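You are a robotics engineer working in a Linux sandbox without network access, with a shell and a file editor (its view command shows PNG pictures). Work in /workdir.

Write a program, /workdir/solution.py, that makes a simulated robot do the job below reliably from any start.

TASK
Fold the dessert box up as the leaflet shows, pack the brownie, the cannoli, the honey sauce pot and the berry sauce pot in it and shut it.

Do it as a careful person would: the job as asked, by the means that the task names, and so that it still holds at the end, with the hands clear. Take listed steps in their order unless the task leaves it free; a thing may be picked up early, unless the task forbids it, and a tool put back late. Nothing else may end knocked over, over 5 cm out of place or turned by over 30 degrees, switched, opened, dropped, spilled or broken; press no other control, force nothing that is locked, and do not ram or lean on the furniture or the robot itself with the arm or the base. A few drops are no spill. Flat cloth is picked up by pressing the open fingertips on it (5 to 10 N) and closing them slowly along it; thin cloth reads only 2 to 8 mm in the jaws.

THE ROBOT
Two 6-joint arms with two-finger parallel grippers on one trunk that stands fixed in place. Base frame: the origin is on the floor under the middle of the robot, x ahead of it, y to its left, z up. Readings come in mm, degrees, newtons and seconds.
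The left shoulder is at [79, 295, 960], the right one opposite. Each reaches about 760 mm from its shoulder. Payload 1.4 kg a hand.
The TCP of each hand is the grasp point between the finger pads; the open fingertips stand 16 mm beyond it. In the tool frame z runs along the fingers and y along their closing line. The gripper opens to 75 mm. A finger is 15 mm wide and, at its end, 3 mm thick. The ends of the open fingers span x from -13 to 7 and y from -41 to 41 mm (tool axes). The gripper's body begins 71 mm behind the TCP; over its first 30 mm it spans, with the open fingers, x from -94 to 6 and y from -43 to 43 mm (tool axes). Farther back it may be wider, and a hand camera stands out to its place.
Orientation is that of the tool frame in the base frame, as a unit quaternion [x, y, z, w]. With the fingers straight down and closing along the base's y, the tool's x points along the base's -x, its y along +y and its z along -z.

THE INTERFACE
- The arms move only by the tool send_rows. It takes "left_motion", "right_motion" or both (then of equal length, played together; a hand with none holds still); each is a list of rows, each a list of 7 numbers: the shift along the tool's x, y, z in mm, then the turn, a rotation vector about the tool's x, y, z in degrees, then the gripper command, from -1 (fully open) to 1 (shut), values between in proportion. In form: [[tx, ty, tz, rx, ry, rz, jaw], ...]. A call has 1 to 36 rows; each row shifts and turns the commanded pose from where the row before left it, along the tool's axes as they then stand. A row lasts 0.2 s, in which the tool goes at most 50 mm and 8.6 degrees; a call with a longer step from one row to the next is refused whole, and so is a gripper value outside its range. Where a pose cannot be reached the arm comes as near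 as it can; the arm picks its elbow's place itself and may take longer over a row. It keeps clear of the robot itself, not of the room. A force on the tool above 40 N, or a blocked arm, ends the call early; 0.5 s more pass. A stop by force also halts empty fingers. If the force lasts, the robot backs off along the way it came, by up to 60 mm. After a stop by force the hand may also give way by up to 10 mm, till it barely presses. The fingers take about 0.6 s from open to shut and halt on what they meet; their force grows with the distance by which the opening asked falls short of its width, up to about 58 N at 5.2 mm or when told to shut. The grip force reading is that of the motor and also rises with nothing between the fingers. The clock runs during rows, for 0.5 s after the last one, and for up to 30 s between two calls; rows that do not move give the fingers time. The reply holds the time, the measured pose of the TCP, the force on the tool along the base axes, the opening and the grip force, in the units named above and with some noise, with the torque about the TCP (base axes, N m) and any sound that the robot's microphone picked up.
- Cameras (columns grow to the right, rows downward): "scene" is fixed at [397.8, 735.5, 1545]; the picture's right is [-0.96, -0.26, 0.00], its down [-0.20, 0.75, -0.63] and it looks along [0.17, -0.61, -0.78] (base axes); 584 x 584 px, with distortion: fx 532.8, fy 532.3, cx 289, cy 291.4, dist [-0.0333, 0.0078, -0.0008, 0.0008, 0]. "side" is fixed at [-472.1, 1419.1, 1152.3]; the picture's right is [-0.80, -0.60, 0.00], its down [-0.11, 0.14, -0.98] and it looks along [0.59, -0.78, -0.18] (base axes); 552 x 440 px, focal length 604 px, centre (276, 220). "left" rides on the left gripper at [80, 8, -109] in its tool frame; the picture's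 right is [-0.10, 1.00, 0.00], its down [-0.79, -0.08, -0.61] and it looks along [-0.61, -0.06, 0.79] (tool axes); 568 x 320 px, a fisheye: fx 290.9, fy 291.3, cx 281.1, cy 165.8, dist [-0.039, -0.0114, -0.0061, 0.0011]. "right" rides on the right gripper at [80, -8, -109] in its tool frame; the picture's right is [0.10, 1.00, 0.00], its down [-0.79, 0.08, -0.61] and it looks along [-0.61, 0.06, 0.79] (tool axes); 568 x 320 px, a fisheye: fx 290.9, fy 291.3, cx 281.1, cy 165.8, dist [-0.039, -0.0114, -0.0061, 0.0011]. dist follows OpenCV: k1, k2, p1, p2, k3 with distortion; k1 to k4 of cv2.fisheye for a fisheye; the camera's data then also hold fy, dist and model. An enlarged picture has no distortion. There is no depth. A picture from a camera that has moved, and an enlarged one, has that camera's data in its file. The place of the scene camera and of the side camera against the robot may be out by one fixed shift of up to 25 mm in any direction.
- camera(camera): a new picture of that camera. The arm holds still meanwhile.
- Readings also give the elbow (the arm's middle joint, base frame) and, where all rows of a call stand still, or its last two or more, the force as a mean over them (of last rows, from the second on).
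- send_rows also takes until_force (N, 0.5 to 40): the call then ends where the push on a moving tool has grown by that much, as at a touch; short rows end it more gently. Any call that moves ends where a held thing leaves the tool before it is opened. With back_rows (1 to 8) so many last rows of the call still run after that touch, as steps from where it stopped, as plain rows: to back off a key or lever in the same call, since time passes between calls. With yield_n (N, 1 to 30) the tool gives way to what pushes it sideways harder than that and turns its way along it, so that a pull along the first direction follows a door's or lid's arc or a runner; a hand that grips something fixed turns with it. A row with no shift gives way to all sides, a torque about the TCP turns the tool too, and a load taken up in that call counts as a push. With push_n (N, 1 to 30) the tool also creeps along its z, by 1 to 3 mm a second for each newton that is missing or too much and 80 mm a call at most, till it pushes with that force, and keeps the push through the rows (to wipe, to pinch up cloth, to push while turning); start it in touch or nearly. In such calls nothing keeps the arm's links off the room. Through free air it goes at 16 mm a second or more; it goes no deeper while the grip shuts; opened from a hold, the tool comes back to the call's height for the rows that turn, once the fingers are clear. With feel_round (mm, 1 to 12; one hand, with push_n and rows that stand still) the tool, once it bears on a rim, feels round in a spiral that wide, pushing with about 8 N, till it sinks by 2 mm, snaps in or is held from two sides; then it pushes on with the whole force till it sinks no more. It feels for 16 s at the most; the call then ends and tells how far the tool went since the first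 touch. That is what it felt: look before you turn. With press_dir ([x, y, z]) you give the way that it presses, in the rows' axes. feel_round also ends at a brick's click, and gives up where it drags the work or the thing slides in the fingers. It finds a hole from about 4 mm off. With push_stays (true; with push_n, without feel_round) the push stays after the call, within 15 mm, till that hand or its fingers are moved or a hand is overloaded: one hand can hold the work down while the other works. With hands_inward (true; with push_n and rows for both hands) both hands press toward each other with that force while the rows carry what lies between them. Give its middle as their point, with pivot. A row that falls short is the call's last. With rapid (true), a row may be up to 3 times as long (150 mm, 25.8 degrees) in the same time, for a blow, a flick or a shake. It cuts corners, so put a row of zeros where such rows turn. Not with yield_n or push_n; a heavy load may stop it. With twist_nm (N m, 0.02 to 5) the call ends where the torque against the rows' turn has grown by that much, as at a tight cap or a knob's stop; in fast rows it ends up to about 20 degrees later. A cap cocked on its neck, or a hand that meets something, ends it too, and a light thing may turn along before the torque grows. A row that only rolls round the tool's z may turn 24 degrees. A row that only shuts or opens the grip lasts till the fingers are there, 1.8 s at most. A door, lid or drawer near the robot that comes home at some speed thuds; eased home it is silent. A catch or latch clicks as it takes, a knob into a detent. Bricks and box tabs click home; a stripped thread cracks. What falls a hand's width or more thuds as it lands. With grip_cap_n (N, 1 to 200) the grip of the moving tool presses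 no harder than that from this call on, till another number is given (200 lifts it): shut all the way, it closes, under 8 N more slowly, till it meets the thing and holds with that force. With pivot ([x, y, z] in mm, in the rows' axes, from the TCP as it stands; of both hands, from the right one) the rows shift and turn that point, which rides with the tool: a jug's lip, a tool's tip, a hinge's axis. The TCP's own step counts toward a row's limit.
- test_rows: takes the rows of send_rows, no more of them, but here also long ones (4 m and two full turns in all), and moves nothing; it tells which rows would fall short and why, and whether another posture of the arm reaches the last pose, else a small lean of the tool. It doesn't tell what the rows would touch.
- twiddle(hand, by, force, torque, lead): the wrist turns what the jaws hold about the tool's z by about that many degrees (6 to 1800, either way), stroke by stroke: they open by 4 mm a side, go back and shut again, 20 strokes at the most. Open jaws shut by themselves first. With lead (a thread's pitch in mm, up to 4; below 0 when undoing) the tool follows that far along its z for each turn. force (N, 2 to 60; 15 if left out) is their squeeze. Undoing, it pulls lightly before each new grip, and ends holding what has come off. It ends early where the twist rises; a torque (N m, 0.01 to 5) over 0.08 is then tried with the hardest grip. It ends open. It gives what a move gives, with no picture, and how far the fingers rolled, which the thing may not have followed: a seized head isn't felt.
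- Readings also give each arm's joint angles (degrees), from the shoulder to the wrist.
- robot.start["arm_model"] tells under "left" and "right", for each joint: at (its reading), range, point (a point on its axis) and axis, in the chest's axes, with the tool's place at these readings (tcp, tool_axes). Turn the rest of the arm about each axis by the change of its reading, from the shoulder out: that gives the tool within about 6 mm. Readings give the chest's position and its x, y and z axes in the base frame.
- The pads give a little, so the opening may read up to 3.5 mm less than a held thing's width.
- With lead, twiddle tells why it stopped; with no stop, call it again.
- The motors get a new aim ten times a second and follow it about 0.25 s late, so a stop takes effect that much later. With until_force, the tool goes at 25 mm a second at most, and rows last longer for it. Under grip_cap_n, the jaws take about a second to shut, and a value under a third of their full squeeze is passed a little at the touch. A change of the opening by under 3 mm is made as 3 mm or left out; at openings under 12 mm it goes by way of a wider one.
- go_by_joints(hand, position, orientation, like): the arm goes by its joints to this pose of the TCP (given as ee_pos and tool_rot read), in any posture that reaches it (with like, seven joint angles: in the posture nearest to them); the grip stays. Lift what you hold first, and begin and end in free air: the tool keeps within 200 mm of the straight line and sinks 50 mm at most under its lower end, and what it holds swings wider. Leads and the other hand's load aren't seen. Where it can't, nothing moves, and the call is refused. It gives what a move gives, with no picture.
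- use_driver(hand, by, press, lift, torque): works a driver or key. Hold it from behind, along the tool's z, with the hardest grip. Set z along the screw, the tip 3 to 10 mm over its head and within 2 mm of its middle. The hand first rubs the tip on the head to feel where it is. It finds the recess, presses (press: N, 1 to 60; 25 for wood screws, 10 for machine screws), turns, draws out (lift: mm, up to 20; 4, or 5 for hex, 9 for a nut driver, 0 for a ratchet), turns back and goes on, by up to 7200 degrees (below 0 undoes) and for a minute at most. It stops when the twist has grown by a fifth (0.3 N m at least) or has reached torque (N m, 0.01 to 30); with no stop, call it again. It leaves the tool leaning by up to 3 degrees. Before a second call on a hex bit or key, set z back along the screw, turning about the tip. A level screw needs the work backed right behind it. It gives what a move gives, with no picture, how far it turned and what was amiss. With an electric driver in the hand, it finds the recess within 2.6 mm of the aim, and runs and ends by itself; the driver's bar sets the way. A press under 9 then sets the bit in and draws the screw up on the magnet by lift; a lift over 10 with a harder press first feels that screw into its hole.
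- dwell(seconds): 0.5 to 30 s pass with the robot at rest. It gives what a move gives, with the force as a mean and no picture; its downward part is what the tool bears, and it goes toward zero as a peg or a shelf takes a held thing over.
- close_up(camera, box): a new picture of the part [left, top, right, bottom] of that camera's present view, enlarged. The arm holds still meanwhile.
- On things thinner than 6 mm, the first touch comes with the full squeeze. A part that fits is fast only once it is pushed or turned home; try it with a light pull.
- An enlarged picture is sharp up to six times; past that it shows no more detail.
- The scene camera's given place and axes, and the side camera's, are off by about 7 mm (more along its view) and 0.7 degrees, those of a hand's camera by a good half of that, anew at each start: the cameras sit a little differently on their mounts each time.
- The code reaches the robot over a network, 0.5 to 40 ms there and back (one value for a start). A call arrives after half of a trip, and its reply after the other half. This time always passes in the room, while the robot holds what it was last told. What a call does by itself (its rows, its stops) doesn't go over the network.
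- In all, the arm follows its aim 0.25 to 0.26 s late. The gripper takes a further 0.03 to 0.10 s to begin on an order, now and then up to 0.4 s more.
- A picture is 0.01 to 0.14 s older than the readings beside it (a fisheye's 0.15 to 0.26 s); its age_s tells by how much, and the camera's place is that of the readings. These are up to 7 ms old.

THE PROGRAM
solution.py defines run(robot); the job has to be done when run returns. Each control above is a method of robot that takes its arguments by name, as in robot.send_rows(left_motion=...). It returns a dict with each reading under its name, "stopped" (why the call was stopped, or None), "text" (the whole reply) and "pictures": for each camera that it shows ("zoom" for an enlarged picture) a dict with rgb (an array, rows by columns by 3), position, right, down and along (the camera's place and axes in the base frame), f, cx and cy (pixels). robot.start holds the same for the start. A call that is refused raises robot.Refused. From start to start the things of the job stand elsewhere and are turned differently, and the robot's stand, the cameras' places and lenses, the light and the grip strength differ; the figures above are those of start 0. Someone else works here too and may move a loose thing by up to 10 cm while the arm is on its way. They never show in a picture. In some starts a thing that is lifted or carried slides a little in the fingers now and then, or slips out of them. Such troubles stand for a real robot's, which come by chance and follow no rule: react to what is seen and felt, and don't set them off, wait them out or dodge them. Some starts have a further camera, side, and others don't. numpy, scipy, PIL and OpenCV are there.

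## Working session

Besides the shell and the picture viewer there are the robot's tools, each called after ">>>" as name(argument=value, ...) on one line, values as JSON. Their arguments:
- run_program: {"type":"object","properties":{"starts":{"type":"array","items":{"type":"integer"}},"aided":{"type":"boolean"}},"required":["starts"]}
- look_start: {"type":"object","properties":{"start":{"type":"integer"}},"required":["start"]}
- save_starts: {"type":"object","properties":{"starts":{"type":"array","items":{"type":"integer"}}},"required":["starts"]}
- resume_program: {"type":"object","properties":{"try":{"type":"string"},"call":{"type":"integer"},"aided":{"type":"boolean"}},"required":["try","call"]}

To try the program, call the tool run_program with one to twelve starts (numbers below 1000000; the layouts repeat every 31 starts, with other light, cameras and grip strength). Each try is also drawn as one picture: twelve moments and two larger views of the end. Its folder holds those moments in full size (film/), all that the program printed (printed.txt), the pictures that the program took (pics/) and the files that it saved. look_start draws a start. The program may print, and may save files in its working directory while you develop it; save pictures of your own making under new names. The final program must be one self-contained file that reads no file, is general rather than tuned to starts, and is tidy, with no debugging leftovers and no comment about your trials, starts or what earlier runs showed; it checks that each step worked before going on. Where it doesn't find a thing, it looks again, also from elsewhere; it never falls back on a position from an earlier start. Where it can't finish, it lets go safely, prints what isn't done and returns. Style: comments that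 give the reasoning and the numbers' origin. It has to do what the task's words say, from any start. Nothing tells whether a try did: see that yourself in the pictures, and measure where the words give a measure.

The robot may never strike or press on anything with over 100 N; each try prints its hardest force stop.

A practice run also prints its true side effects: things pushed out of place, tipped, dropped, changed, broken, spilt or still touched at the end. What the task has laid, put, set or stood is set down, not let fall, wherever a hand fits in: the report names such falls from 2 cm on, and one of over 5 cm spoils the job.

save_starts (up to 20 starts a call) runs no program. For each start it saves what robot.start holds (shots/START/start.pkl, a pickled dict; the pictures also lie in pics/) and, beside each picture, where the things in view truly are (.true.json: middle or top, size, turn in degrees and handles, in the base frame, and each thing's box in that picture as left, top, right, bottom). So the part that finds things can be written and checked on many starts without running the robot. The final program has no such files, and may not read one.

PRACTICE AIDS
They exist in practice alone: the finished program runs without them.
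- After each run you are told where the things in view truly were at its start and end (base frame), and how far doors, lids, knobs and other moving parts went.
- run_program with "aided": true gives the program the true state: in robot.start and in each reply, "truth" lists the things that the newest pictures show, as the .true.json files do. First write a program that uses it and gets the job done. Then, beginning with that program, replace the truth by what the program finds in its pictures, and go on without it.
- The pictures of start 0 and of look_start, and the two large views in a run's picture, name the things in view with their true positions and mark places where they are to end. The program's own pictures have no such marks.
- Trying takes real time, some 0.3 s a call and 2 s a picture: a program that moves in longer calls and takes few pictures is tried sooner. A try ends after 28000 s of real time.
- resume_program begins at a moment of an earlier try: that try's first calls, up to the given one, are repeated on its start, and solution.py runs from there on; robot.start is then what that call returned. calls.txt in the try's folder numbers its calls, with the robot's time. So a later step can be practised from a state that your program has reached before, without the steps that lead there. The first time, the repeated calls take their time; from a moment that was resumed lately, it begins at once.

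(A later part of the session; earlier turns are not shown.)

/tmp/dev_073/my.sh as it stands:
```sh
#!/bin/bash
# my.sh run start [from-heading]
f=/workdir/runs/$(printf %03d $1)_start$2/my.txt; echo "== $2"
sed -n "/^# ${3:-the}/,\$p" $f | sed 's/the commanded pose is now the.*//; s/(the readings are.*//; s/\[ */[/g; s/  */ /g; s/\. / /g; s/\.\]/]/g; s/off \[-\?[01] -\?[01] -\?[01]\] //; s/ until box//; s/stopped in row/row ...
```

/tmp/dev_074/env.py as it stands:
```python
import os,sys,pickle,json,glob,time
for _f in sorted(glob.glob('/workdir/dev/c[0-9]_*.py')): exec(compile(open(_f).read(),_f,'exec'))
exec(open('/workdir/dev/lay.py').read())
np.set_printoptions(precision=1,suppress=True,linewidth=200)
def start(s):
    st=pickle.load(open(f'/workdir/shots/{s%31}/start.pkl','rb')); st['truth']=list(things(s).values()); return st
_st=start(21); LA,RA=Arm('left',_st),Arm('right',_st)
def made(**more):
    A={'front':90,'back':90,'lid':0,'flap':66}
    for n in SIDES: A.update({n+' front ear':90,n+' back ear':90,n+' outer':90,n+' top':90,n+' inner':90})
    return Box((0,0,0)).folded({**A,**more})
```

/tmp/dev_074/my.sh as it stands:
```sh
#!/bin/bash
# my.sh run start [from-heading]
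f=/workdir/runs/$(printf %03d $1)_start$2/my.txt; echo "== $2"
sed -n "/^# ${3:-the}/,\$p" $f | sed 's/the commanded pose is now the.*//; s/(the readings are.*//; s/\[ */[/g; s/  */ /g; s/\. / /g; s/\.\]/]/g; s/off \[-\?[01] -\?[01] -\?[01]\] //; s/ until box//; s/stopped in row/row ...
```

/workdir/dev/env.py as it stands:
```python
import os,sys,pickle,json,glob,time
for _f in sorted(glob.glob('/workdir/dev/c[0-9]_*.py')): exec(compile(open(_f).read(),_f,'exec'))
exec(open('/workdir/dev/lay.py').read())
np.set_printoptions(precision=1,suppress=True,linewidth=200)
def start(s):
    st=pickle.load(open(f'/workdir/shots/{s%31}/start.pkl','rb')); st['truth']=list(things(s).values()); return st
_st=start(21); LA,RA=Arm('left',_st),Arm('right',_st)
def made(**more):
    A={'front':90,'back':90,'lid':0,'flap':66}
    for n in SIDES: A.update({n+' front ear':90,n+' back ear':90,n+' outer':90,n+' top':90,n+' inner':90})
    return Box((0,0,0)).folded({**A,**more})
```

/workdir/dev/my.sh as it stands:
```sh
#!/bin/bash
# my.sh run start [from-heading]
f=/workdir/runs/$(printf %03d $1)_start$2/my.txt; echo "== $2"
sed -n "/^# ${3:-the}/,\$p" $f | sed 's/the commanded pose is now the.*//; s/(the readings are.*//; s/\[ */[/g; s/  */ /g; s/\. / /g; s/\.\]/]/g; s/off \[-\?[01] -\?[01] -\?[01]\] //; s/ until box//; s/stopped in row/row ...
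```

>>> run_program(starts=[93,115,98,99,100,120], aided=true)

```text
start 93: the program ran to its end; ended at 1180 s after 695 calls; force stops 0; side effects: none; picture: runs/075_start93/film.png
truly, at the start (base frame, mm): dessert box middle [483.0, 254.0, 741.0], turned -81.0 degrees; brownie middle [569.0, -122.0, 762.0], turned -110.0 degrees; dessert box inside top [487.0, 254.0, 743.0], turned -81.0 degrees; cannoli middle [645.0, -127.0, 763.0], turned -98.0 degrees; honey sauce pot middle [503.0, -72.0, 762.0], turned -102.0 degrees; berry sauce pot middle [428.0, -113.0, 762.0], turned -102.0 degrees; dessert box front wall middle [388.0, 238.0, 741.0], turned to 0.0 degrees (shut 90.0, open 0.0); dessert box right front ear middle [410.0, 111.0, 741.0], turned to -0.0 degrees (shut 90.0, open 0.0); dessert box right outer wall middle [505.0, 120.0, 741.0], turned to 0.0 degrees (shut 90.0, open 0.0); dessert box left front ear middle [369.0, 365.0, 741.0], turned to -0.0 degrees (shut 90.0, open 0.0); dessert box right wall top middle [511.0, 84.0, 741.0], turned to 0.0 degrees (shut 90.0, open 0.0); dessert box right inner wall middle [517.0, 49.0, 741.0], turned to 0.0 degrees (shut 90.0, open 0.0); dessert box left outer wall middle [461.0, 388.0, 741.0], turned to 0.0 degrees (shut 90.0, open 0.0); dessert box back wall middle [579.0, 269.0, 741.0], turned to -0.0 degrees (shut 90.0, open 0.0); dessert box right back ear middle [598.0, 142.0, 741.0], turned to 0.0 degrees (shut 90.0, open 0.0); dessert box left wall top middle [456.0, 423.0, 741.0], turned to 0.0 degrees (shut 90.0, open 0.0)
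truly, at the end (base frame, mm): dessert box middle [459.0, 137.0, 741.0], turned -95.0 degrees; brownie middle [501.0, 175.0, 753.0], turned -95.0 degrees; dessert box inside top [463.0, 137.0, 743.0], turned -95.0 degrees; cannoli middle [499.0, 95.0, 754.0], turned -99.0 degrees; honey sauce pot middle [443.0, 170.0, 753.0], turned -125.0 degrees; berry sauce pot middle [444.0, 100.0, 753.0], turned -129.0 degrees; dessert box left front ear middle [432.0, 240.0, 773.0], turned to 89.6 degrees (shut 90.0, open 0.0); dessert box left wall top middle [468.0, 237.0, 806.0], turned to 92.7 degrees (shut 90.0, open 0.0); dessert box left outer wall middle [468.0, 240.0, 774.0], turned to 89.6 degrees (shut 90.0, open 0.0); dessert box left inner wall middle [467.0, 233.0, 774.0], turned to 86.7 degrees (shut 90.0, open 0.0); dessert box left lid wing middle [514.0, 220.0, 872.0], turned to 101.6 degrees (shut 90.0, open 0.0); dessert box left back ear middle [503.0, 234.0, 773.0], turned to 89.8 degrees (shut 90.0, open 0.0); dessert box front wall middle [395.0, 143.0, 774.0], turned to 90.0 degrees (shut 90.0, open 0.0); dessert box tuck flap middle [523.0, 132.0, 956.0], turned to 35.4 degrees (shut 90.0, open 0.0); dessert box lid middle [530.0, 131.0, 869.0], turned to -6.5 degrees (shut 90.0, open 0.0); dessert box back wall middle [523.0, 132.0, 774.0], turned to 90.0 degrees (shut 90.0, open 0.0)
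truly, parts that move: dessert box front wall turns from 90 (shut) to 0 (open) degrees: 0 at the start, 0 to 109.2 on the way, 90 at the end; dessert box right front ear turns from 90 (shut) to 0 (open) degrees: -0 at the start, -0 to 153.8 on the way, 89.6 at the end; dessert box right outer wall turns from 90 (shut) to 0 (open) degrees: 0 at the start, -0.4 to 90.6 on the way, 89.6 at the end; dessert box left front ear turns from 90 (shut) to 0 (open) degrees: -0 at the start, -3 to 142.9 on the way, 89.6 at the end; dessert box right wall top turns from 90 (shut) to 0 (open) degrees: 0 at the start, -0.1 to 92.2 on the way, 89.9 at the end; dessert box right inner wall turns from 90 (shut) to 0 (open) degrees: 0 at the start, 0 to 117 on the way, 89.5 at the end; dessert box left outer wall turns from 90 (shut) to 0 (open) degrees: 0 at the start, 0 to 90.4 on the way, 89.6 at the end; dessert box back wall turns from 90 (shut) to 0 (open) degrees: -0 at the start, -0.2 to 162.3 on the way, 90 at the end

start 115: the program ran to its end; ended at 969 s after 519 calls; force stops 0; side effects: none; picture: runs/075_start115/film.png
truly, at the start (base frame, mm): dessert box middle [456.0, 334.0, 741.0], turned -84.0 degrees; brownie middle [573.0, -41.0, 762.0], turned -94.0 degrees; dessert box inside top [459.0, 334.0, 743.0], turned -84.0 degrees; cannoli middle [647.0, -25.0, 763.0], turned -82.0 degrees; honey sauce pot middle [495.0, -11.0, 762.0], turned -86.0 degrees; berry sauce pot middle [435.0, -71.0, 762.0], turned -86.0 degrees; dessert box front wall middle [360.0, 323.0, 741.0], turned to 0.0 degrees (shut 90.0, open 0.0); dessert box right front ear middle [375.0, 195.0, 741.0], turned to -0.0 degrees (shut 90.0, open 0.0); dessert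 box right outer wall middle [470.0, 198.0, 741.0], turned to 0.0 degrees (shut 90.0, open 0.0); dessert box right wall top middle [474.0, 163.0, 741.0], turned to 0.0 degrees (shut 90.0, open 0.0); dessert box left front ear middle [347.0, 451.0, 741.0], turned to -0.0 degrees (shut 90.0, open 0.0); dessert box right inner wall middle [478.0, 128.0, 741.0], turned to 0.0 degrees (shut 90.0, open 0.0); dessert box left outer wall middle [441.0, 469.0, 741.0], turned to 0.0 degrees (shut 90.0, open 0.0); dessert box back wall middle [552.0, 344.0, 741.0], turned to -0.0 degrees (shut 90.0, open 0.0); dessert box right back ear middle [564.0, 216.0, 741.0], turned to 0.0 degrees (shut 90.0, open 0.0); dessert box left wall top middle [437.0, 504.0, 741.0], turned to 0.0 degrees (shut 90.0, open 0.0)
truly, at the end (base frame, mm): dessert box middle [424.0, 153.0, 741.0], turned -78.0 degrees; brownie middle [573.0, -43.0, 762.0], turned -94.0 degrees; dessert box inside top [428.0, 153.0, 743.0], turned -78.0 degrees; cannoli middle [647.0, -28.0, 763.0], turned -82.0 degrees; honey sauce pot middle [490.0, -17.0, 762.0], turned -82.0 degrees; berry sauce pot middle [435.0, -73.0, 762.0], turned -86.0 degrees; dessert box left lid wing middle [476.0, 282.0, 869.0], turned to 0.5 degrees (shut 90.0, open 0.0); dessert box left wall top middle [404.0, 251.0, 806.0], turned to 93.5 degrees (shut 90.0, open 0.0); dessert box left front ear middle [369.0, 243.0, 773.0], turned to 89.6 degrees (shut 90.0, open 0.0); dessert box left outer wall middle [403.0, 254.0, 774.0], turned to 89.6 degrees (shut 90.0, open 0.0); dessert box left inner wall middle [405.0, 247.0, 774.0], turned to 85.9 degrees (shut 90.0, open 0.0); dessert box left back ear middle [439.0, 258.0, 773.0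], turned to 89.6 degrees (shut 90.0, open 0.0); dessert box tuck flap middle [488.0, 166.0, 947.0], turned to 62.2 degrees (shut 90.0, open 0.0); dessert box lid middle [499.0, 168.0, 868.0], turned to -9.7 degrees (shut 90.0, open 0.0); dessert box front wall middle [361.0, 140.0, 774.0], turned to 89.5 degrees (shut 90.0, open 0.0); dessert box back wall middle [488.0, 166.0, 774.0], turned to 89.0 degrees (shut 90.0, open 0.0)
truly, parts that move: dessert box front wall turns from 90 (shut) to 0 (open) degrees: 0 at the start, 0 to 105.5 on the way, 89.5 at the end; dessert box right front ear turns from 90 (shut) to 0 (open) degrees: -0 at the start, -1.2 to 151.6 on the way, 89.6 at the end; dessert box right outer wall turns from 90 (shut) to 0 (open) degrees: 0 at the start, -0.5 to 90.4 on the way, 89.6 at the end; dessert box right wall top turns from 90 (shut) to 0 (open) degrees: 0 at the start, -0.2 to 93.1 on the way, 91.3 at the end; dessert box left front ear turns from 90 (shut) to 0 (open) degrees: -0 at the start, -0 to 145.8 on the way, 89.6 at the end; dessert box right inner wall turns from 90 (shut) to 0 (open) degrees: 0 at the start, 0 to 113.1 on the way, 88.1 at the end; dessert box left outer wall turns from 90 (shut) to 0 (open) degrees: 0 at the start, -0.5 to 90.4 on the way, 89.6 at the end; dessert box back wall turns from 90 (shut) to 0 (open) degrees: -0 at the start, -0.2 to 158.6 on the way, 89 at the end

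start 98: the program ran to its end; ended at 1068 s after 647 calls; force stops 0; side effects: none; picture: runs/075_start98/film.png
truly, at the start (base frame, mm): dessert box middle [407.0, 167.0, 741.0], turned -89.0 degrees; brownie middle [471.0, -222.0, 762.0], turned -95.0 degrees; dessert box inside top [411.0, 167.0, 743.0], turned -89.0 degrees; cannoli middle [545.0, -207.0, 763.0], turned -83.0 degrees; honey sauce pot middle [394.0, -191.0, 762.0], turned -87.0 degrees; berry sauce pot middle [332.0, -249.0, 762.0], turned -87.0 degrees; dessert board middle [436.0, -214.0, 746.0], turned -87.0 degrees; dessert box right inner wall middle [411.0, -40.0, 741.0], turned to 0.0 degrees (shut 90.0, open 0.0); dessert box right front ear middle [314.0, 36.0, 741.0], turned to -0.0 degrees (shut 90.0, open 0.0); dessert box right wall top middle [411.0, -5.0, 741.0], turned to 0.0 degrees (shut 90.0, open 0.0); dessert box front wall middle [310.0, 164.0, 741.0], turned to 0.0 degrees (shut 90.0, open 0.0); dessert box right outer wall middle [410.0, 31.0, 741.0], turned to 0.0 degrees (shut 90.0, open 0.0); dessert box right back ear middle [505.0, 40.0, 741.0], turned to 0.0 degrees (shut 90.0, open 0.0); dessert box left front ear middle [309.0, 293.0, 741.0], turned to -0.0 degrees (shut 90.0, open 0.0); dessert box back wall middle [503.0, 169.0, 741.0], turned to -0.0 degrees (shut 90.0, open 0.0); dessert box left outer wall middle [404.0, 303.0, 741.0], turned to 0.0 degrees (shut 90.0, open 0.0)
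truly, at the end (base frame, mm): dessert box middle [425.0, 157.0, 741.0], turned -83.0 degrees; brownie middle [445.0, 198.0, 753.0], turned -171.0 degrees; dessert box inside top [429.0, 158.0, 743.0], turned -83.0 degrees; cannoli middle [463.0, 122.0, 754.0], turned -80.0 degrees; honey sauce pot middle [390.0, 188.0, 753.0], turned -96.0 degrees; berry sauce pot middle [401.0, 113.0, 753.0], turned -118.0 degrees; dessert box left wall top middle [413.0, 257.0, 806.0], turned to 91.5 degrees (shut 90.0, open 0.0); dessert box left front ear middle [378.0, 253.0, 773.0], turned to 89.6 degrees (shut 90.0, open 0.0); dessert box left lid wing middle [460.0, 249.0, 871.0], turned to 102.5 degrees (shut 90.0, open 0.0); dessert box left outer wall middle [413.0, 260.0, 774.0], turned to 89.6 degrees (shut 90.0, open 0.0); dessert box left inner wall middle [414.0, 253.0, 774.0], turned to 87.8 degrees (shut 90.0, open 0.0); dessert box left back ear middle [449.0, 261.0, 773.0], turned to 89.6 degrees (shut 90.0, open 0.0); dessert board middle [436.0, -214.0, 746.0], turned -87.0 degrees; dessert box tuck flap middle [474.0, 163.0, 948.0], turned to 57.0 degrees (shut 90.0, open 0.0); dessert box front wall middle [362.0, 150.0, 774.0], turned to 90.4 degrees (shut 90.0, open 0.0); dessert box lid middle [493.0, 165.0, 869.0], turned to -2.8 degrees (shut 90.0, open 0.0)
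truly, parts that move: dessert box right inner wall turns from 90 (shut) to 0 (open) degrees: 0 at the start, -0.1 to 117.7 on the way, 89.3 at the end; dessert box right front ear turns from 90 (shut) to 0 (open) degrees: -0 at the start, -0 to 146.5 on the way, 89.6 at the end; dessert box right wall top turns from 90 (shut) to 0 (open) degrees: 0 at the start, -0.2 to 93.1 on the way, 90 at the end; dessert box front wall turns from 90 (shut) to 0 (open) degrees: 0 at the start, 0 to 106.2 on the way, 90.4 at the end; dessert box right outer wall turns from 90 (shut) to 0 (open) degrees: 0 at the start, -0.1 to 90.4 on the way, 89.6 at the end; dessert box right back ear turns from 90 (shut) to 0 (open) degrees: 0 at the start, -78.8 to 163.7 on the way, 89.6 at the end; dessert box left front ear turns from 90 (shut) to 0 (open) degrees: -0 at the start, -0 to 143.4 on the way, 89.6 at the end; dessert box back wall turns from 90 (shut) to 0 (open) degrees: -0 at the start, -0.1 to 162.6 on the way, 89.2 at the end

start 99: the program ran to its end; ended at 1160 s after 689 calls; force stops 0; side effects: none; picture: runs/075_start99/film.png
truly, at the start (base frame, mm): dessert box middle [380.0, 289.0, 741.0], turned -110.0 degrees; brownie middle [468.0, -105.0, 762.0], turned -90.0 degrees; dessert box inside top [383.0, 287.0, 743.0], turned -110.0 degrees; cannoli middle [541.0, -85.0, 763.0], turned -78.0 degrees; honey sauce pot middle [389.0, -82.0, 762.0], turned -82.0 degrees; berry sauce pot middle [333.0, -145.0, 762.0], turned -82.0 degrees; dessert box right outer wall middle [332.0, 161.0, 741.0], turned to 0.0 degrees (shut 90.0, open 0.0); dessert box right wall top middle [320.0, 127.0, 741.0], turned to 0.0 degrees (shut 90.0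, open 0.0); dessert box right front ear middle [246.0, 201.0, 741.0], turned to -0.0 degrees (shut 90.0, open 0.0); dessert box right inner wall middle [308.0, 94.0, 741.0], turned to 0.0 degrees (shut 90.0, open 0.0); dessert box right back ear middle [424.0, 135.0, 741.0], turned to 0.0 degrees (shut 90.0, open 0.0); dessert box front wall middle [289.0, 322.0, 741.0], turned to 0.0 degrees (shut 90.0, open 0.0); dessert box back wall middle [470.0, 255.0, 741.0], turned to -0.0 degrees (shut 90.0, open 0.0); dessert box right lid wing middle [520.0, 113.0, 741.0], turned to 0.0 degrees (shut 90.0, open 0.0); dessert box lid middle [559.0, 222.0, 741.0], turned to -0.0 degrees (shut 90.0, open 0.0); dessert box left front ear middle [335.0, 442.0, 741.0], turned to -0.0 degrees (shut 90.0, open 0.0)
truly, at the end (base frame, mm): dessert box middle [405.0, 129.0, 741.0], turned -97.0 degrees; brownie middle [435.0, 166.0, 753.0], turned 177.0 degrees; dessert box inside top [409.0, 128.0, 743.0], turned -97.0 degrees; cannoli middle [442.0, 80.0, 754.0], turned -100.0 degrees; honey sauce pot middle [384.0, 172.0, 753.0], turned -120.0 degrees; berry sauce pot middle [378.0, 95.0, 753.0], turned -116.0 degrees; dessert box left wall top middle [418.0, 228.0, 806.0], turned to 92.2 degrees (shut 90.0, open 0.0); dessert box left front ear middle [383.0, 233.0, 773.0], turned to 89.6 degrees (shut 90.0, open 0.0); dessert box left lid wing middle [459.0, 210.0, 871.0], turned to 101.9 degrees (shut 90.0, open 0.0); dessert box left outer wall middle [418.0, 232.0, 774.0], turned to 89.6 degrees (shut 90.0, open 0.0); dessert box left inner wall middle [418.0, 224.0, 774.0], turned to 87.2 degrees (shut 90.0, open 0.0); dessert box left back ear middle [453.0, 224.0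, 773.0], turned to 89.6 degrees (shut 90.0, open 0.0); dessert box front wall middle [342.0, 137.0, 774.0], turned to 90.4 degrees (shut 90.0, open 0.0); dessert box tuck flap middle [452.0, 123.0, 951.0], turned to 47.7 degrees (shut 90.0, open 0.0); dessert box lid middle [471.0, 120.0, 869.0], turned to -1.2 degrees (shut 90.0, open 0.0); dessert board middle [434.0, -108.0, 746.0], turned -84.0 degrees
truly, parts that move: dessert box right outer wall turns from 90 (shut) to 0 (open) degrees: 0 at the start, -0.6 to 90.4 on the way, 89.6 at the end; dessert box right wall top turns from 90 (shut) to 0 (open) degrees: 0 at the start, -0.4 to 89.5 on the way, 87 at the end; dessert box right front ear turns from 90 (shut) to 0 (open) degrees: -0 at the start, -0 to 145.4 on the way, 89.6 at the end; dessert box right inner wall turns from 90 (shut) to 0 (open) degrees: 0 at the start, 0 to 115.6 on the way, 92.4 at the end; dessert box right back ear turns from 90 (shut) to 0 (open) degrees: 0 at the start, -76.4 to 161.3 on the way, 89.6 at the end; dessert box front wall turns from 90 (shut) to 0 (open) degrees: 0 at the start, 0 to 119.7 on the way, 90.4 at the end; dessert box back wall turns from 90 (shut) to 0 (open) degrees: -0 at the start, -0 to 161.7 on the way, 89.6 at the end; dessert box right lid wing turns from 90 (shut) to 0 (open) degrees: 0 at the start, 0 to 98.1 on the way, 10.4 at the end

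start 100: the program ran to its end; ended at 1170 s after 707 calls; force stops 1, the hardest at 40 N; side effects: none; picture: runs/075_start100/film.png
truly, at the start (base frame, mm): dessert box middle [420.0, 234.0, 741.0], turned -101.0 degrees; brownie middle [541.0, -264.0, 762.0], turned 171.0 degrees; dessert box inside top [424.0, 233.0, 743.0], turned -101.0 degrees; cannoli middle [549.0, -339.0, 763.0], turned -177.0 degrees; honey sauce pot middle [577.0, -190.0, 762.0], turned 179.0 degrees; berry sauce pot middle [524.0, -123.0, 762.0], turned 179.0 degrees; dessert box right front ear middle [302.0, 126.0, 741.0], turned to -0.0 degrees (shut 90.0, open 0.0); dessert box right wall top middle [388.0, 65.0, 741.0], turned to 0.0 degrees (shut 90.0, open 0.0); dessert box right outer wall middle [394.0, 100.0, 741.0], turned to 0.0 degrees (shut 90.0, open 0.0); dessert box right inner wall middle [381.0, 31.0, 741.0], turned to 0.0 degrees (shut 90.0, open 0.0); dessert box front wall middle [325.0, 252.0, 741.0], turned to 0.0 degrees (shut 90.0, open 0.0); dessert box right back ear middle [489.0, 90.0, 741.0], turned to 0.0 degrees (shut 90.0, open 0.0); dessert box back wall middle [515.0, 216.0, 741.0], turned to -0.0 degrees (shut 90.0, open 0.0); dessert box right lid wing middle [587.0, 84.0, 741.0], turned to 0.0 degrees (shut 90.0, open 0.0); dessert box left front ear middle [351.0, 378.0, 741.0], turned to -0.0 degrees (shut 90.0, open 0.0); dessert box left outer wall middle [445.0, 368.0, 741.0], turned to 0.0 degrees (shut 90.0, open 0.0)
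truly, at the end (base frame, mm): dessert box middle [399.0, 105.0, 741.0], turned -112.0 degrees; brownie middle [446.0, 123.0, 753.0], turned 158.0 degrees; dessert box inside top [403.0, 104.0, 743.0], turned -112.0 degrees; cannoli middle [430.0, 52.0, 754.0], turned -112.0 degrees; honey sauce pot middle [403.0, 154.0, 753.0], turned 135.0 degrees; berry sauce pot middle [358.0, 76.0, 753.0], turned 140.0 degrees; dessert box left front ear middle [404.0, 211.0, 773.0], turned to 89.6 degrees (shut 90.0, open 0.0); dessert box left wall top middle [437.0, 198.0, 806.0], turned to 92.8 degrees (shut 90.0, open 0.0); dessert box left outer wall middle [439.0, 201.0, 774.0], turned to 89.6 degrees (shut 90.0, open 0.0); dessert box left inner wall middle [436.0, 194.0, 774.0], turned to 86.6 degrees (shut 90.0, open 0.0); dessert box left lid wing middle [433.0, 185.0, 780.0], turned to 102.2 degrees (shut 90.0, open 0.0); dessert box front wall middle [340.0, 130.0, 774.0], turned to 89.4 degrees (shut 90.0, open 0.0); dessert box tuck flap middle [343.0, 128.0, 773.0], turned to 88.1 degrees (shut 90.0, open 0.0); dessert box left back ear middle [470.0, 184.0, 772.0], turned to 89.6 degrees (shut 90.0, open 0.0); dessert box lid middle [400.0, 105.0, 804.0], turned to 91.5 degrees (shut 90.0, open 0.0); dessert board middle [551.0, -229.0, 746.0], turned 179.0 degrees
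truly, parts that move: dessert box right front ear turns from 90 (shut) to 0 (open) degrees: -0 at the start, -0 to 138.9 on the way, 89.6 at the end; dessert box right wall top turns from 90 (shut) to 0 (open) degrees: 0 at the start, -0.4 to 92.8 on the way, 90.8 at the end; dessert box right outer wall turns from 90 (shut) to 0 (open) degrees: 0 at the start, -0.1 to 90.4 on the way, 89.6 at the end; dessert box right inner wall turns from 90 (shut) to 0 (open) degrees: 0 at the start, 0 to 113 on the way, 88.6 at the end; dessert box front wall turns from 90 (shut) to 0 (open) degrees: 0 at the start, 0 to 117.6 on the way, 89.4 at the end; dessert box right back ear turns from 90 (shut) to 0 (open) degrees: 0 at the start, -78.6 to 155.7 on the way, 89.6 at the end; dessert box back wall turns from 90 (shut) to 0 (open) degrees: -0 at the start, -0.1 to 162.4 on the way, 90.6 at the end; dessert box right lid wing turns from 90 (shut) to 0 (open) degrees: 0 at the start, -10.4 to 172 on the way, 102 at the end

start 120: the program ran to its end; ended at 1026 s after 626 calls; force stops 1, the hardest at 40 N; side effects: none; picture: runs/075_start120/film.png
truly, at the start (base frame, mm): dessert box middle [420.0, 181.0, 741.0], turned -68.0 degrees; brownie middle [467.0, -232.0, 762.0], turned -111.0 degrees; dessert box inside top [424.0, 183.0, 743.0], turned -68.0 degrees; cannoli middle [542.0, -239.0, 763.0], turned -99.0 degrees; honey sauce pot middle [401.0, -181.0, 762.0], turned -103.0 degrees; berry sauce pot middle [326.0, -220.0, 762.0], turned -103.0 degrees; dessert board middle [435.0, -214.0, 746.0], turned -103.0 degrees; dessert box front wall middle [331.0, 145.0, 741.0], turned to 0.0 degrees (shut 90.0, open 0.0); dessert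 box right front ear middle [381.0, 26.0, 741.0], turned to -0.0 degrees (shut 90.0, open 0.0); dessert box left front ear middle [284.0, 264.0, 741.0], turned to -0.0 degrees (shut 90.0, open 0.0); dessert box right inner wall middle [499.0, -11.0, 741.0], turned to 0.0 degrees (shut 90.0, open 0.0); dessert box right outer wall middle [472.0, 55.0, 741.0], turned to 0.0 degrees (shut 90.0, open 0.0); dessert box right wall top middle [486.0, 22.0, 741.0], turned to 0.0 degrees (shut 90.0, open 0.0); dessert box left outer wall middle [369.0, 307.0, 741.0], turned to 0.0 degrees (shut 90.0, open 0.0); dessert box left wall top middle [355.0, 340.0, 741.0], turned to 0.0 degrees (shut 90.0, open 0.0); dessert box back wall middle [510.0, 218.0, 741.0], turned to -0.0 degrees (shut 90.0, open 0.0)
truly, at the end (base frame, mm): dessert box middle [467.0, 121.0, 741.0], turned -89.0 degrees; brownie middle [498.0, 157.0, 753.0], turned -89.0 degrees; dessert box inside top [471.0, 121.0, 743.0], turned -89.0 degrees; cannoli middle [497.0, 81.0, 754.0], turned -88.0 degrees; honey sauce pot middle [433.0, 150.0, 753.0], turned -121.0 degrees; berry sauce pot middle [440.0, 79.0, 753.0], turned -148.0 degrees; dessert box left front ear middle [430.0, 221.0, 773.0], turned to 89.7 degrees (shut 90.0, open 0.0); dessert box left wall top middle [465.0, 221.0, 806.0], turned to 92.2 degrees (shut 90.0, open 0.0); dessert box left lid wing middle [509.0, 209.0, 871.0], turned to 100.6 degrees (shut 90.0, open 0.0); dessert box left outer wall middle [465.0, 225.0, 774.0], turned to 89.6 degrees (shut 90.0, open 0.0); dessert board middle [435.0, -214.0, 746.0], turned -103.0 degrees; dessert box left inner wall middle [465.0, 218.0, 774.0], turned to 87.2 degrees (shut 90.0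, open 0.0); dessert box left back ear middle [501.0, 222.0, 773.0], turned to 89.7 degrees (shut 90.0, open 0.0); dessert box front wall middle [403.0, 120.0, 774.0], turned to 90.4 degrees (shut 90.0, open 0.0); dessert box tuck flap middle [512.0, 122.0, 949.0], turned to 54.6 degrees (shut 90.0, open 0.0); dessert box lid middle [534.0, 122.0, 869.0], turned to -1.0 degrees (shut 90.0, open 0.0)
truly, parts that move: dessert box front wall turns from 90 (shut) to 0 (open) degrees: 0 at the start, 0 to 123.2 on the way, 90.4 at the end; dessert box right front ear turns from 90 (shut) to 0 (open) degrees: -0 at the start, -0 to 146.9 on the way, 89.6 at the end; dessert box left front ear turns from 90 (shut) to 0 (open) degrees: -0 at the start, -0.5 to 170.1 on the way, 89.7 at the end; dessert box right inner wall turns from 90 (shut) to 0 (open) degrees: 0 at the start, 0 to 114.8 on the way, 89.4 at the end; dessert box right outer wall turns from 90 (shut) to 0 (open) degrees: 0 at the start, -0.6 to 90.4 on the way, 89.6 at the end; dessert box right wall top turns from 90 (shut) to 0 (open) degrees: 0 at the start, -0.2 to 92.6 on the way, 90 at the end; dessert box left outer wall turns from 90 (shut) to 0 (open) degrees: 0 at the start, 0 to 90.7 on the way, 89.6 at the end; dessert box left wall top turns from 90 (shut) to 0 (open) degrees: 0 at the start, 0 to 98.9 on the way, 92.2 at the end
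```

```bash
cd /workdir; for s in 93 98 99 120 100; do W=140 dev/my.sh 75 $s "the left wing"; done; W=140 dev/my.sh 75 115 "leaning"
```

```text
== 93
# the left wing
 57 arrange (464,111,38) off(2,0,0) 
 58 attempt (463,110,39) off(0,-1,1) lw=99 h1 call 548 t946
# the right wing
 site (420,110,-5) 15/27 n2
 59 release (464,110,39) off(1,0,0) 
trying again: the hand has caught on the box
 61 attempt (542,123,44) off(78,13,4) rw=-2 WIDE call 564 t968
 site (420,110,-5) 16/27 n2
 63 arrange (422,111,-4) off(2,2,0) 
 64 attempt (421,116,-4) off(-1,5,0) rw=22 h1 call 596 t1015
 site (405,110,7) 15/24 n4
 !! 599 arrange left hand out of reach, approached as far as the arm can: row 3 (row 3: the arm would meet the robot's body; s
trying again: out of reach
 65 attempt (406,112,6) off(1,3,-1) rw=22 h2 call 610 t1036
 site (405,150,-5) 14/27 n4
 66 arrange (398,148,-6) off(-6,-2,-2) 
 67 attempt (402,151,-5) off(4,3,1) rw=22 h1 call 638 t1081
 site (420,130,-17) 12/24 n4
 68 arrange (426,131,-16) off(6,1,0) 
 69 attempt (430,135,-15) off(4,4,1) rw=21 call 661 t1120
 site (450,130,-5) 10/49 n28
 70 arrange (451,132,-6) off(1,3,-1) 
 71 attempt (454,133,-4) off(4,1,2) rw=24 h1 call 688 t1167
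STOPPED it did not take in 6 tries
 72 release (458,132,-5) off(3,-1,-1) 
== 98
# the left wing
 49 arrange (415,67,17) off(-1,0,1) 
 50 attempt (412,66,19) off(-3,-1,2) lw=100 h1 call 490 t822
# the right wing
 site (420,110,-11) 15/133 n2
 51 release (414,67,20) off(2,1,1) 
 53 release (419,110,-9) off(-1,1,1) 
trying again: the hand has caught on the box
 55 attempt (495,80,-14) off(76,-30,-5) rw=4 WIDE call 518 t859
 !! 526 arrange row 4 (left hand): the arm was blocked; 
 !! 527 arrange row 5 (left hand): the arm was blocked; 
 !! 528 arrange row 5 (left hand): the arm was blocked; 
 !! 529 arrange row 5 (left hand): the arm was blocked; 
 !! 530 arrange row 5 (left hand): the arm was blocked; 
 57 attempt (494,81,-15) off(-1,1,0) rw=4 call 533 t878
 site (420,110,-5) 19/142 n1
 58 arrange (420,113,-3) off(0,3,1) 
 59 attempt (421,118,-1) off(1,5,2) rw=25 h1 call 561 t920
 site (420,90,-11) 14/132 n1
 60 arrange (432,97,-8) off(12,7,3) 
 61 attempt (436,99,-6) off(4,2,2) rw=26 h1 call 588 t964
 site (405,90,-11) 11/118 n1
 62 arrange (412,95,-9) off(7,5,2) 
 63 attempt (414,99,-7) off(2,4,2) rw=26 h1 call 615 t1008
 site (420,150,7) 14/139 n26
 !! 618 arrange row 5 (left hand): the arm was blocked; 
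 64 arrange (419,145,5) off(0,-4,-1) 
 65 attempt (424,149,6) off(5,4,1) rw=20 call 639 t1053
STOPPED it did not take in 6 tries
 66 release (428,149,6) off(4,0,0) 
== 99
# the left wing
 54 arrange (371,92,14) off(-1,5,0) 
 55 attempt (370,90,16) off(-2,-2,2) lw=98 h1 call 513 t872
# the right wing
 site (420,110,-5) 5/38 n60
 56 release (372,94,17) off(3,4,1) 
 58 release (415,107,-4) off(-4,-2,1) tuck=67 
trying again: the hand has caught on the box
 60 attempt (468,84,-20) off(53,-23,-16) rw=5 WIDE call 541 t914
 site (420,110,-5) 12/38 n1
 62 arrange (420,117,-5) off(0,7,0) 
 63 attempt (420,123,-2) off(1,7,2) rw=23 h1 call 574 t961
 site (405,90,1) 15/24 n2
 64 arrange (408,99,1) off(3,9,1) 
 !! 591 fold_wing row 5 (right hand): the held thing left the tool; 
 65 attempt (409,104,3) off(2,5,2) rw=22 h1 call 603 t1009
 site (420,110,-17) 12/32 n3
 66 arrange (425,111,-16) off(5,1,0) 
 67 attempt (429,116,-15) off(4,5,1) rw=12 call 627 t1051
 site (450,110,-5) 11/34 n2
 68 arrange (450,111,-6) off(0,1,-1) 
 69 attempt (453,114,-4) off(3,4,2) tuck=47 rw=22 h1 call 654 t1095
 site (390,110,-11) 10/40 n60
 70 arrange (394,117,-10) off(4,7,1) 
 71 attempt (396,121,-8) off(2,5,2) rw=12 h1 call 682 t1146
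STOPPED it did not take in 6 tries
 72 release (396,124,-8) off(0,3,0) 
== 120
# the left wing
 49 arrange (424,76,3) off(0,2,0) 
 50 attempt (422,76,5) off(-2,0,2) lw=99 h1 call 459 t754
# the right wing
 51 release (425,77,6) off(2,1,1) 
 53 release (426,77,6) off(3,1,1) tuck=67 rw=25 lead5
trying again: the pinch on the left wall is 0 mm wide
 55 attempt (497,53,0) off(72,-24,-7) rw=4 WIDE call 487 t793
 57 arrange (497,51,0) off(-1,-3,0) 
 58 attempt (496,55,0) off(0,4,0) rw=35 h1 call 519 t837
 site (420,110,-5) 14/146 n1
 59 arrange (423,109,-5) off(3,-1,0) 
 60 attempt (423,114,-4) off(0,5,1) rw=19 h1 call 546 t882
 site (405,90,-11) 11/126 n1
 61 arrange (411,95,-9) off(7,6,2) 
 62 attempt (411,99,-8) off(0,3,1) rw=21 call 569 t921
 site (420,150,1) 18/157 n10
 63 arrange (419,146,0) off(0,-3,-1) 
 64 attempt (418,151,0) off(-1,5,0) rw=20 h1 call 596 t967
 site (450,110,1) 10/147 n60
 65 arrange (453,115,0) off(4,6,0) 
 66 attempt (454,116,1) off(1,1,0) tuck=54 rw=21 call 619 t1012
STOPPED it did not take in 6 tries
 67 release (458,117,0) off(4,0,-1) 
== 100
# the left wing
 site (410,90,10) 19/77 n2
 59 arrange (411,90,10) off(1,1,0) 
 60 attempt (406,88,12) off(-4,-2,2) lw=100 h1 call 533 t883
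# the right wing
 61 release (407,88,12) off(1,-1,0) 
 !! 539 travel left hand out of reach, approached as far as the arm can: row 14 (row 14: the arm would meet the robot's body;
trying again: out of reach
 !! 540 let_go left hand out of reach, approached as far as the arm can: row 1 (row 1: the arm would meet the robot's body; s
drawing back: out of reach
 62 attempt (407,88,12) off(0,0,0) rw=-1 h1 call 548 t904
 !! 556 arrange left hand out of reach, approached as far as the arm can: row 2 (row 2: the arm would meet the robot's body; s
trying again: out of reach
 64 attempt (405,90,11) off(-3,2,-1) rw=-0 h1 call 563 t922
 site (420,110,-5) 20/82 n1
 65 arrange (418,109,-5) off(-2,-1,0) 
 66 attempt (419,112,-5) off(2,3,0) rw=21 call 587 t962
 site (390,110,-5) 17/68 n1
 67 arrange (399,114,-4) off(9,4,0) 
 68 attempt (399,117,-3) off(0,3,1) rw=21 h1 call 614 t1007
 site (420,70,-5) 12/44 n1
 69 arrange (428,80,-4) off(9,10,0) 
 70 attempt (433,80,-3) off(4,0,1) rw=25 call 637 t1047
 site (405,110,-17) 14/65 n1
 71 arrange (408,106,-17) off(4,-3,-1) 
 72 attempt (405,108,-19) off(-3,2,-2) rw=100 h1 call 664 t1093
# lowering the lid
 73 release (410,108,-20) off(5,0,-1) 
 75 attempt (411,107,-20) off(1,-1,0) lid=39 call 682 t1123
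# shutting the lid
 77 attempt (400,114,-22) off(-11,7,-2) lid=92 tuck=86 lw=92[102] rw=92[102] call 705 t1162
DONE
== 115
# leaning the lid back
 site (410,150,10) 20/25 n2
 36 arrange (411,154,10) off(1,4,1) 
 37 attempt (411,152,10) off(0,-2,0) lid=-12 call 407 t784
# packing the brownie
 38 release (415,153,11) off(4,1,1) 
 spot 39 honey scene 0.93 [-0 -0 0] 
 spot 39 brown scene 0.80 [1 -3 0] 0
 spot 39 berry scene 0.82 [-1 -1 0] 
 spot 39 canno scene 0.60 NO [3 1 0] 2
 spot 40 canno right 0.44 NO [-151 9 0] -66
 spot 41 canno right 0.33 NO [-147 -6 0] -30
 spot 42 canno right 0.52 NO [1 -4 0] 6
 spot 43 canno right 0.49 NO [-144 15 0] -52
 spot 44 canno right 0.17 NO [-66 33 0] -78
 spot 45 canno right 0.31 NO [-6 -66 0] 84
trying again: not in sight: cannoli
 46 attempt (414,152,11) off(-1,0,0) call 429 t821
 spot 47 honey scene 0.93 [-0 -0 0] 
 spot 47 brown scene 0.81 [1 -3 0] 0
 spot 47 berry scene 0.82 [-1 -1 0] 
 spot 47 canno scene 0.60 NO [3 1 0] 2
 spot 48 canno right 0.48 NO [5 -13 0] -8
 spot 49 canno right 0.50 NO [-162 4 0] -10
 spot 50 canno right 0.55 NO [5 -19 0] 0
 spot 51 canno right 0.45 NO [-459 165 0] -6
 spot 52 canno right 0.17 NO [-471 149 0] -8
 spot 53 canno right 0.46 NO [-157 20 0] -34
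 spot 54 canno right 0.32 NO [-52 -72 0] 86
trying again: not in sight: cannoli
 55 attempt (414,152,11) off(0,0,0) call 448 t853
 spot 56 honey scene 0.93 [-0 -0 0] 
 spot 56 brown scene 0.78 [1 -3 0] 0
 spot 56 berry scene 0.85 [-1 -1 0] 
 spot 56 canno scene 0.60 NO [3 1 0] 2
 spot 57 canno right 0.57 NO [-0 4 0] 0
 spot 58 canno right 0.57 NO [1 4 0] -8
 spot 59 canno right 0.09 NO [-372 -501 0] -18
 spot 60 canno right 0.31 NO [5 -30 0] -44
 spot 61 canno right 0.20 NO [-116 145 0] 36
 spot 62 canno right 0.08 NO [-372 -501 0] -10
trying again: not in sight: cannoli
 63 attempt (414,152,11) off(0,0,0) call 465 t880
 spot 64 honey scene 0.93 [-0 -0 0] 
 spot 64 brown scene 0.78 [1 -2 0] 0
 spot 64 berry scene 0.84 [-1 -1 0] 
 spot 64 canno scene 0.60 NO [3 1 0] 2
 spot 65 canno right 0.44 NO [-150 10 0] -66
 spot 66 canno right 0.32 NO [-147 -6 0] -30
 spot 67 canno right 0.52 NO [2 -3 0] 2
 spot 68 canno right 0.49 NO [-144 15 0] -52
 spot 69 canno right 0.10 NO [-66 30 0] -78
 spot 70 canno right 0.30 NO [-7 -67 0] 84
trying again: not in sight: cannoli
 71 attempt (414,152,11) off(0,0,0) call 482 t907
 spot 72 honey scene 0.92 [-0 -0 0] 
 spot 72 brown scene 0.79 [1 -3 0] 0
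 spot 72 berry scene 0.84 [-1 -1 0] 
 spot 72 canno scene 0.60 NO [3 1 0] 2
 spot 73 canno right 0.49 NO [5 -16 0] -8
 spot 74 canno right 0.50 NO [-162 4 0] -10
 spot 75 canno right 0.56 NO [5 -17 0] 0
 spot 76 canno right 0.45 NO [-459 165 0] -6
 spot 77 canno right 0.17 NO [-471 150 0] -8
 spot 78 canno right 0.46 NO [-159 20 0] -34
 spot 79 canno right 0.29 NO [-56 -71 0] 88
trying again: not in sight: cannoli
 80 attempt (414,152,11) off(0,0,0) call 501 t938
 spot 81 honey scene 0.93 [-0 -0 0] 
 spot 81 brown scene 0.78 [1 -2 0] 0
 spot 81 berry scene 0.86 [-1 -1 0] 
 spot 81 canno scene 0.60 NO [4 -0 0] 2
 spot 82 canno right 0.58 NO [-0 4 0] -2
 spot 83 canno right 0.57 NO [2 3 0] -4
 spot 84 canno right 0.08 NO [-372 -500 0] -18
 spot 85 canno right 0.32 NO [5 -28 0] -42
 spot 86 canno right 0.20 NO [-118 145 0] 38
 spot 87 canno right 0.08 NO [-373 -502 0] -8
trying again: not in sight: cannoli
 88 attempt (414,152,11) off(0,0,0) call 518 t966
STOPPED it did not take in 6 tries
```

```bash
cd /workdir; export OMP_NUM_THREADS=1 OPENBLAS_NUM_THREADS=1; ls -la --time-style=full-iso runs/075_start*/my.txt runs/075_start*/solution.py | awk '{print $7,$9}'; uptime; python3 dev/lg.py 75 98 476 490 l -x | cut -c1-150;  python3 dev/lg.py 75 98 540 561 r -x | cut -c1-150
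```

```text
03:54:08.938961983 runs/075_start100/my.txt
01:20:22.976181964 runs/075_start100/solution.py
03:25:10.736739708 runs/075_start115/my.txt
01:20:22.825033123 runs/075_start115/solution.py
03:44:59.912516948 runs/075_start120/my.txt
01:18:57.519322427 runs/075_start120/solution.py
04:07:55.585036281 runs/075_start93/my.txt
01:18:57.652752049 runs/075_start93/solution.py
03:53:24.589004377 runs/075_start98/my.txt
01:18:55.539956405 runs/075_start98/solution.py
04:08:32.442302685 runs/075_start99/my.txt
01:18:55.318920898 runs/075_start99/solution.py
 04:11:58 up 1 day,  5:21,  0 users,  load average: 0.30, 0.16, 0.09
476 800 urge:347 L(32,95,126) e(-9,-2,-5)/2 f(-1,-5,0) F(3,2,-3) w66 box(414,68,19) lw=96
477 801 urge:347 L(27,79,132) e(-12,-12,0)/3 f(0,-5,0) F(-6,2,1) w66  lw=114 lid=-6
478 803 urge:347 L(36,75,132) e(-6,-7,1)/1 f(0,-4,0) F(-7,0,2) w60  lw=122 lid=-9
479 804 urge:347 L(53,66,125) e(1,-1,4)/1 f(1,-1,0) F(-6,2,2) w32  lw=147 lid=-10
480 806 fold_wing:2357 L(61,65,121) e(-8,-2,10)/3 f(0,0,0) F(-8,4,7) w6 box(415,68,18) lw=172 lid=-2
481 807 fold_wing:2358 L(57,64,123) e(3,-3,14)/3 f(-4,1,-1) F(8,0,1) w6 box(414,67,19) lid=1
482 814 fold_wing:2359 L(56,64,123) e(1,-3,13)/2 f(-4,1,-1) F(7,2,1) w6 
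483 816 fold_wing:2360 L(27,143,107) e(-4,-1,-5)/0 f(0,0,0) F(-6,-3,0) w70 box(413,67,19) lw=103
486 820 travel:1152 L(-62,178,231) e(-1,3,0)/0 f(0,0,0) F(2,1,-4) w75  lid=-6
490 822 mark:2518 L(-62,177,232) e(0,3,0)/0 f(0,0,0) F(1,1,-3) w75 
540 888 travel:1152 R(102,-180,134) e(-1,-3,-4)/0 f(0,0,0) F(-6,-1,2) w66 
541 890 fold_wing:2354 R(115,-123,115) e(-3,-2,-2)/0 f(0,0,0) F(-6,-4,2) w66 
542 890 fold_wing:2355 R(119,-122,117) e(1,0,1)/0 f(0,0,0) F(-5,-3,2) w66 
543 892 urge:347 R(58,-125,115) e(-6,-2,-10)/2 f(-2,0,0) F(8,1,-4) w66 box(419,113,-4) rw=25
544 894 urge:347 R(38,-117,114) e(-12,3,-11)/3 f(-2,1,0) F(5,0,-3) w66  rw=54
545 895 urge:347 R(33,-114,114) e(-6,-2,-11)/2 f(-2,2,0) F(6,1,-5) w66  rw=62
546 896 urge:347 R(22,-99,121) e(-11,7,-6)/2 f(-2,4,0) F(6,0,-5) w66 box(418,113,-4) rw=89
547 897 urge:347 R(15,-89,122) e(-14,11,-6)/3 f(-1,5,0) F(-3,-6,2) w66  rw=100
548 899 urge:347 R(18,-75,138) e(-10,18,11)/3 f(0,5,0) F(-5,-2,2) w66 box(418,114,-4) rw=50
549 900 urge:347 R(30,-73,136) e(-1,11,10)/2 f(1,4,0) F(-6,-2,2) w60 
550 902 urge:347 R(51,-66,134) e(7,4,15)/2 f(1,1,0) F(-8,-5,5) w32 box(419,115,-4) rw=32 lid=-8
551 903 fold_wing:2357 R(62,-73,133) e(1,2,22)/2 f(0,0,0) F(-8,-5,7) w2 box(422,118,-2) rw=5 lid=1
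552 904 fold_wing:2358 R(61,-72,135) e(7,2,24)/3 f(-2,0,0) F(9,1,5) w2 
553 911 fold_wing:2359 R(61,-72,135) e(7,2,24)/3 f(-2,0,0) F(8,-1,4) w2 box(421,118,-2)
554 913 fold_wing:2360 R(16,-150,106) e(-2,0,-5)/0 f(0,0,0) F(5,3,-4) w70  rw=24
557 918 travel:1152 R(-61,-186,226) e(-1,-2,-4)/0 f(0,0,0) F(1,-1,-3) w75  lid=-3
561 920 mark:2518 R(-60,-186,227) e(0,-1,-4)/0 f(0,0,0) F(0,1,-4) w75 
```

```bash
cd /workdir; for r in 070 071 072 073 074 075; do for d in runs/${r}_start*; do echo "$d $(date -r $d/solution.py +%H:%M) $(date -r $d/calls.txt +%H:%M) $(date -r $d/my.txt +%H:%M 2>/dev/null) $(tail -1 $d/calls.txt | cut -c1-30) $(ls $d/see*.pkl 2>/dev/null | sed -n '5p;20p;35p' | while read f; do date -r $f +%H:%M; done | tr '\n' ' ')"; done; done
```

```text
runs/070_start35 15:17 00:00 15:22 60 104.0 s dwell 15:22 
runs/071_start33 15:34 00:00 17:06 400 737.3 s send_rows 15:43 16:21 17:06 
runs/071_start35 15:36 00:00 17:22 614 1028.0 s send_rows 15:42 16:11 16:48 
runs/071_start36 15:35 00:00 17:07 434 781.1 s send_rows 15:40 16:05 16:44 
runs/071_start38 15:36 00:00 17:13 460 872.0 s send_rows 15:42 16:09 17:01 
runs/071_start39 15:34 00:00 17:14 476 848.0 s send_rows 15:41 16:03 16:49 
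runs/071_start41 15:35 00:00 17:05 471 835.3 s send_rows 15:40 15:55 16:32 
runs/071_start42 15:34 00:00 17:17 571 972.0 s send_rows 15:42 16:12 17:01 
runs/071_start44 15:36 00:00 16:47 373 678.1 s send_rows 15:45 16:08 16:34 
runs/071_start46 15:35 00:00 15:54 188 329.1 s send_rows 15:43 
runs/071_start47 15:35 00:00 17:10 458 866.1 s send_rows 15:42 16:06 16:45 
runs/071_start49 15:36 00:00 15:55 187 319.2 s send_rows 15:44 
runs/071_start51 15:34 00:00 15:54 188 313.2 s send_rows 15:43 
runs/072_start44 17:41 00:00 18:45 376 686.8 s send_rows 17:48 18:11 18:33 
runs/073_start62 19:08 00:00 19:16 70 110.0 s send_rows 19:14 
runs/073_start63 19:08 00:00 21:08 608 1048.4 s send_rows 19:18 19:48 20:16 
runs/073_start65 19:07 00:00 21:29 830 1349.7 s send_rows 19:17 19:41 20:17 
runs/073_start68 19:09 00:00 21:11 569 1063.4 s send_rows 19:13 19:31 20:24 
runs/073_start71 19:08 00:00 21:09 516 1004.2 s send_rows 19:18 19:47 20:44 
runs/073_start74 19:07 00:00 21:06 646 1138.9 s send_rows 19:14 19:47 20:17 
runs/073_start76 19:06 00:00 20:54 600 1022.8 s send_rows 19:12 19:31 20:12 
runs/073_start79 19:07 00:00 20:31 478 864.6 s send_rows 19:16 19:38 20:19 
runs/073_start81 19:06 00:00 20:46 566 953.1 s send_rows 19:12 19:42 20:10 
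runs/073_start83 19:06 00:00 21:19 522 1025.1 s send_rows 19:13 19:43 20:52 
runs/073_start85 19:06 00:00 21:10 605 1033.4 s send_rows 19:17 19:48 20:13 
runs/073_start88 19:07 00:00 20:50 555 989.6 s send_rows 19:17 19:47 20:16 
runs/074_start100 21:59 00:00 00:18 678 1140.7 s send_rows 22:05 22:35 23:17 
runs/074_start102 22:00 00:00 00:07 595 1004.3 s send_rows 22:09 22:48 23:16 
runs/074_start115 22:02 00:00 22:18 138 222.1 s send_rows 22:15 
runs/074_start117 22:00 00:00 00:13 639 1052.6 s send_rows 22:11 22:45 23:24 
runs/074_start118 21:59 00:00 00:32 682 1150.1 s send_rows 22:12 22:45 23:29 
runs/074_start120 22:00 00:00 00:11 642 1162.2 s send_rows 22:08 22:37 23:18 
runs/074_start121 22:02 00:00 00:25 674 1162.5 s send_rows 22:11 22:45 23:19 
runs/074_start122 21:59 00:00 00:14 639 1038.9 s send_rows 22:07 22:49 23:20 
runs/074_start123 22:01 00:00 00:45 780 1300.5 s send_rows 22:08 22:23 23:02 
runs/074_start93 21:59 00:00 22:13 113 172.6 s send_rows 22:05 
runs/074_start98 22:00 00:00 00:04 503 888.3 s send_rows 22:09 22:41 23:30 
runs/074_start99 22:02 00:00 00:25 633 1095.3 s send_rows 22:14 22:38 23:28 
runs/075_start100 01:20 00:00 03:54 707 1169.5 s send_rows 01:26 01:49 02:38 
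runs/075_start115 01:20 00:00 03:25 519 968.6 s send_rows 01:32 02:07 03:06 
runs/075_start120 01:18 00:00 03:44 626 1025.8 s send_rows 01:25 01:56 02:39 
runs/075_start93 01:18 00:00 04:07 695 1180.2 s send_rows 01:25 01:55 02:47 
runs/075_start98 01:18 00:00 03:53 647 1067.9 s send_rows 01:32 02:12 02:49 
runs/075_start99 01:18 00:00 04:08 689 1160.0 s send_rows 01:27 01:55 02:52 
```

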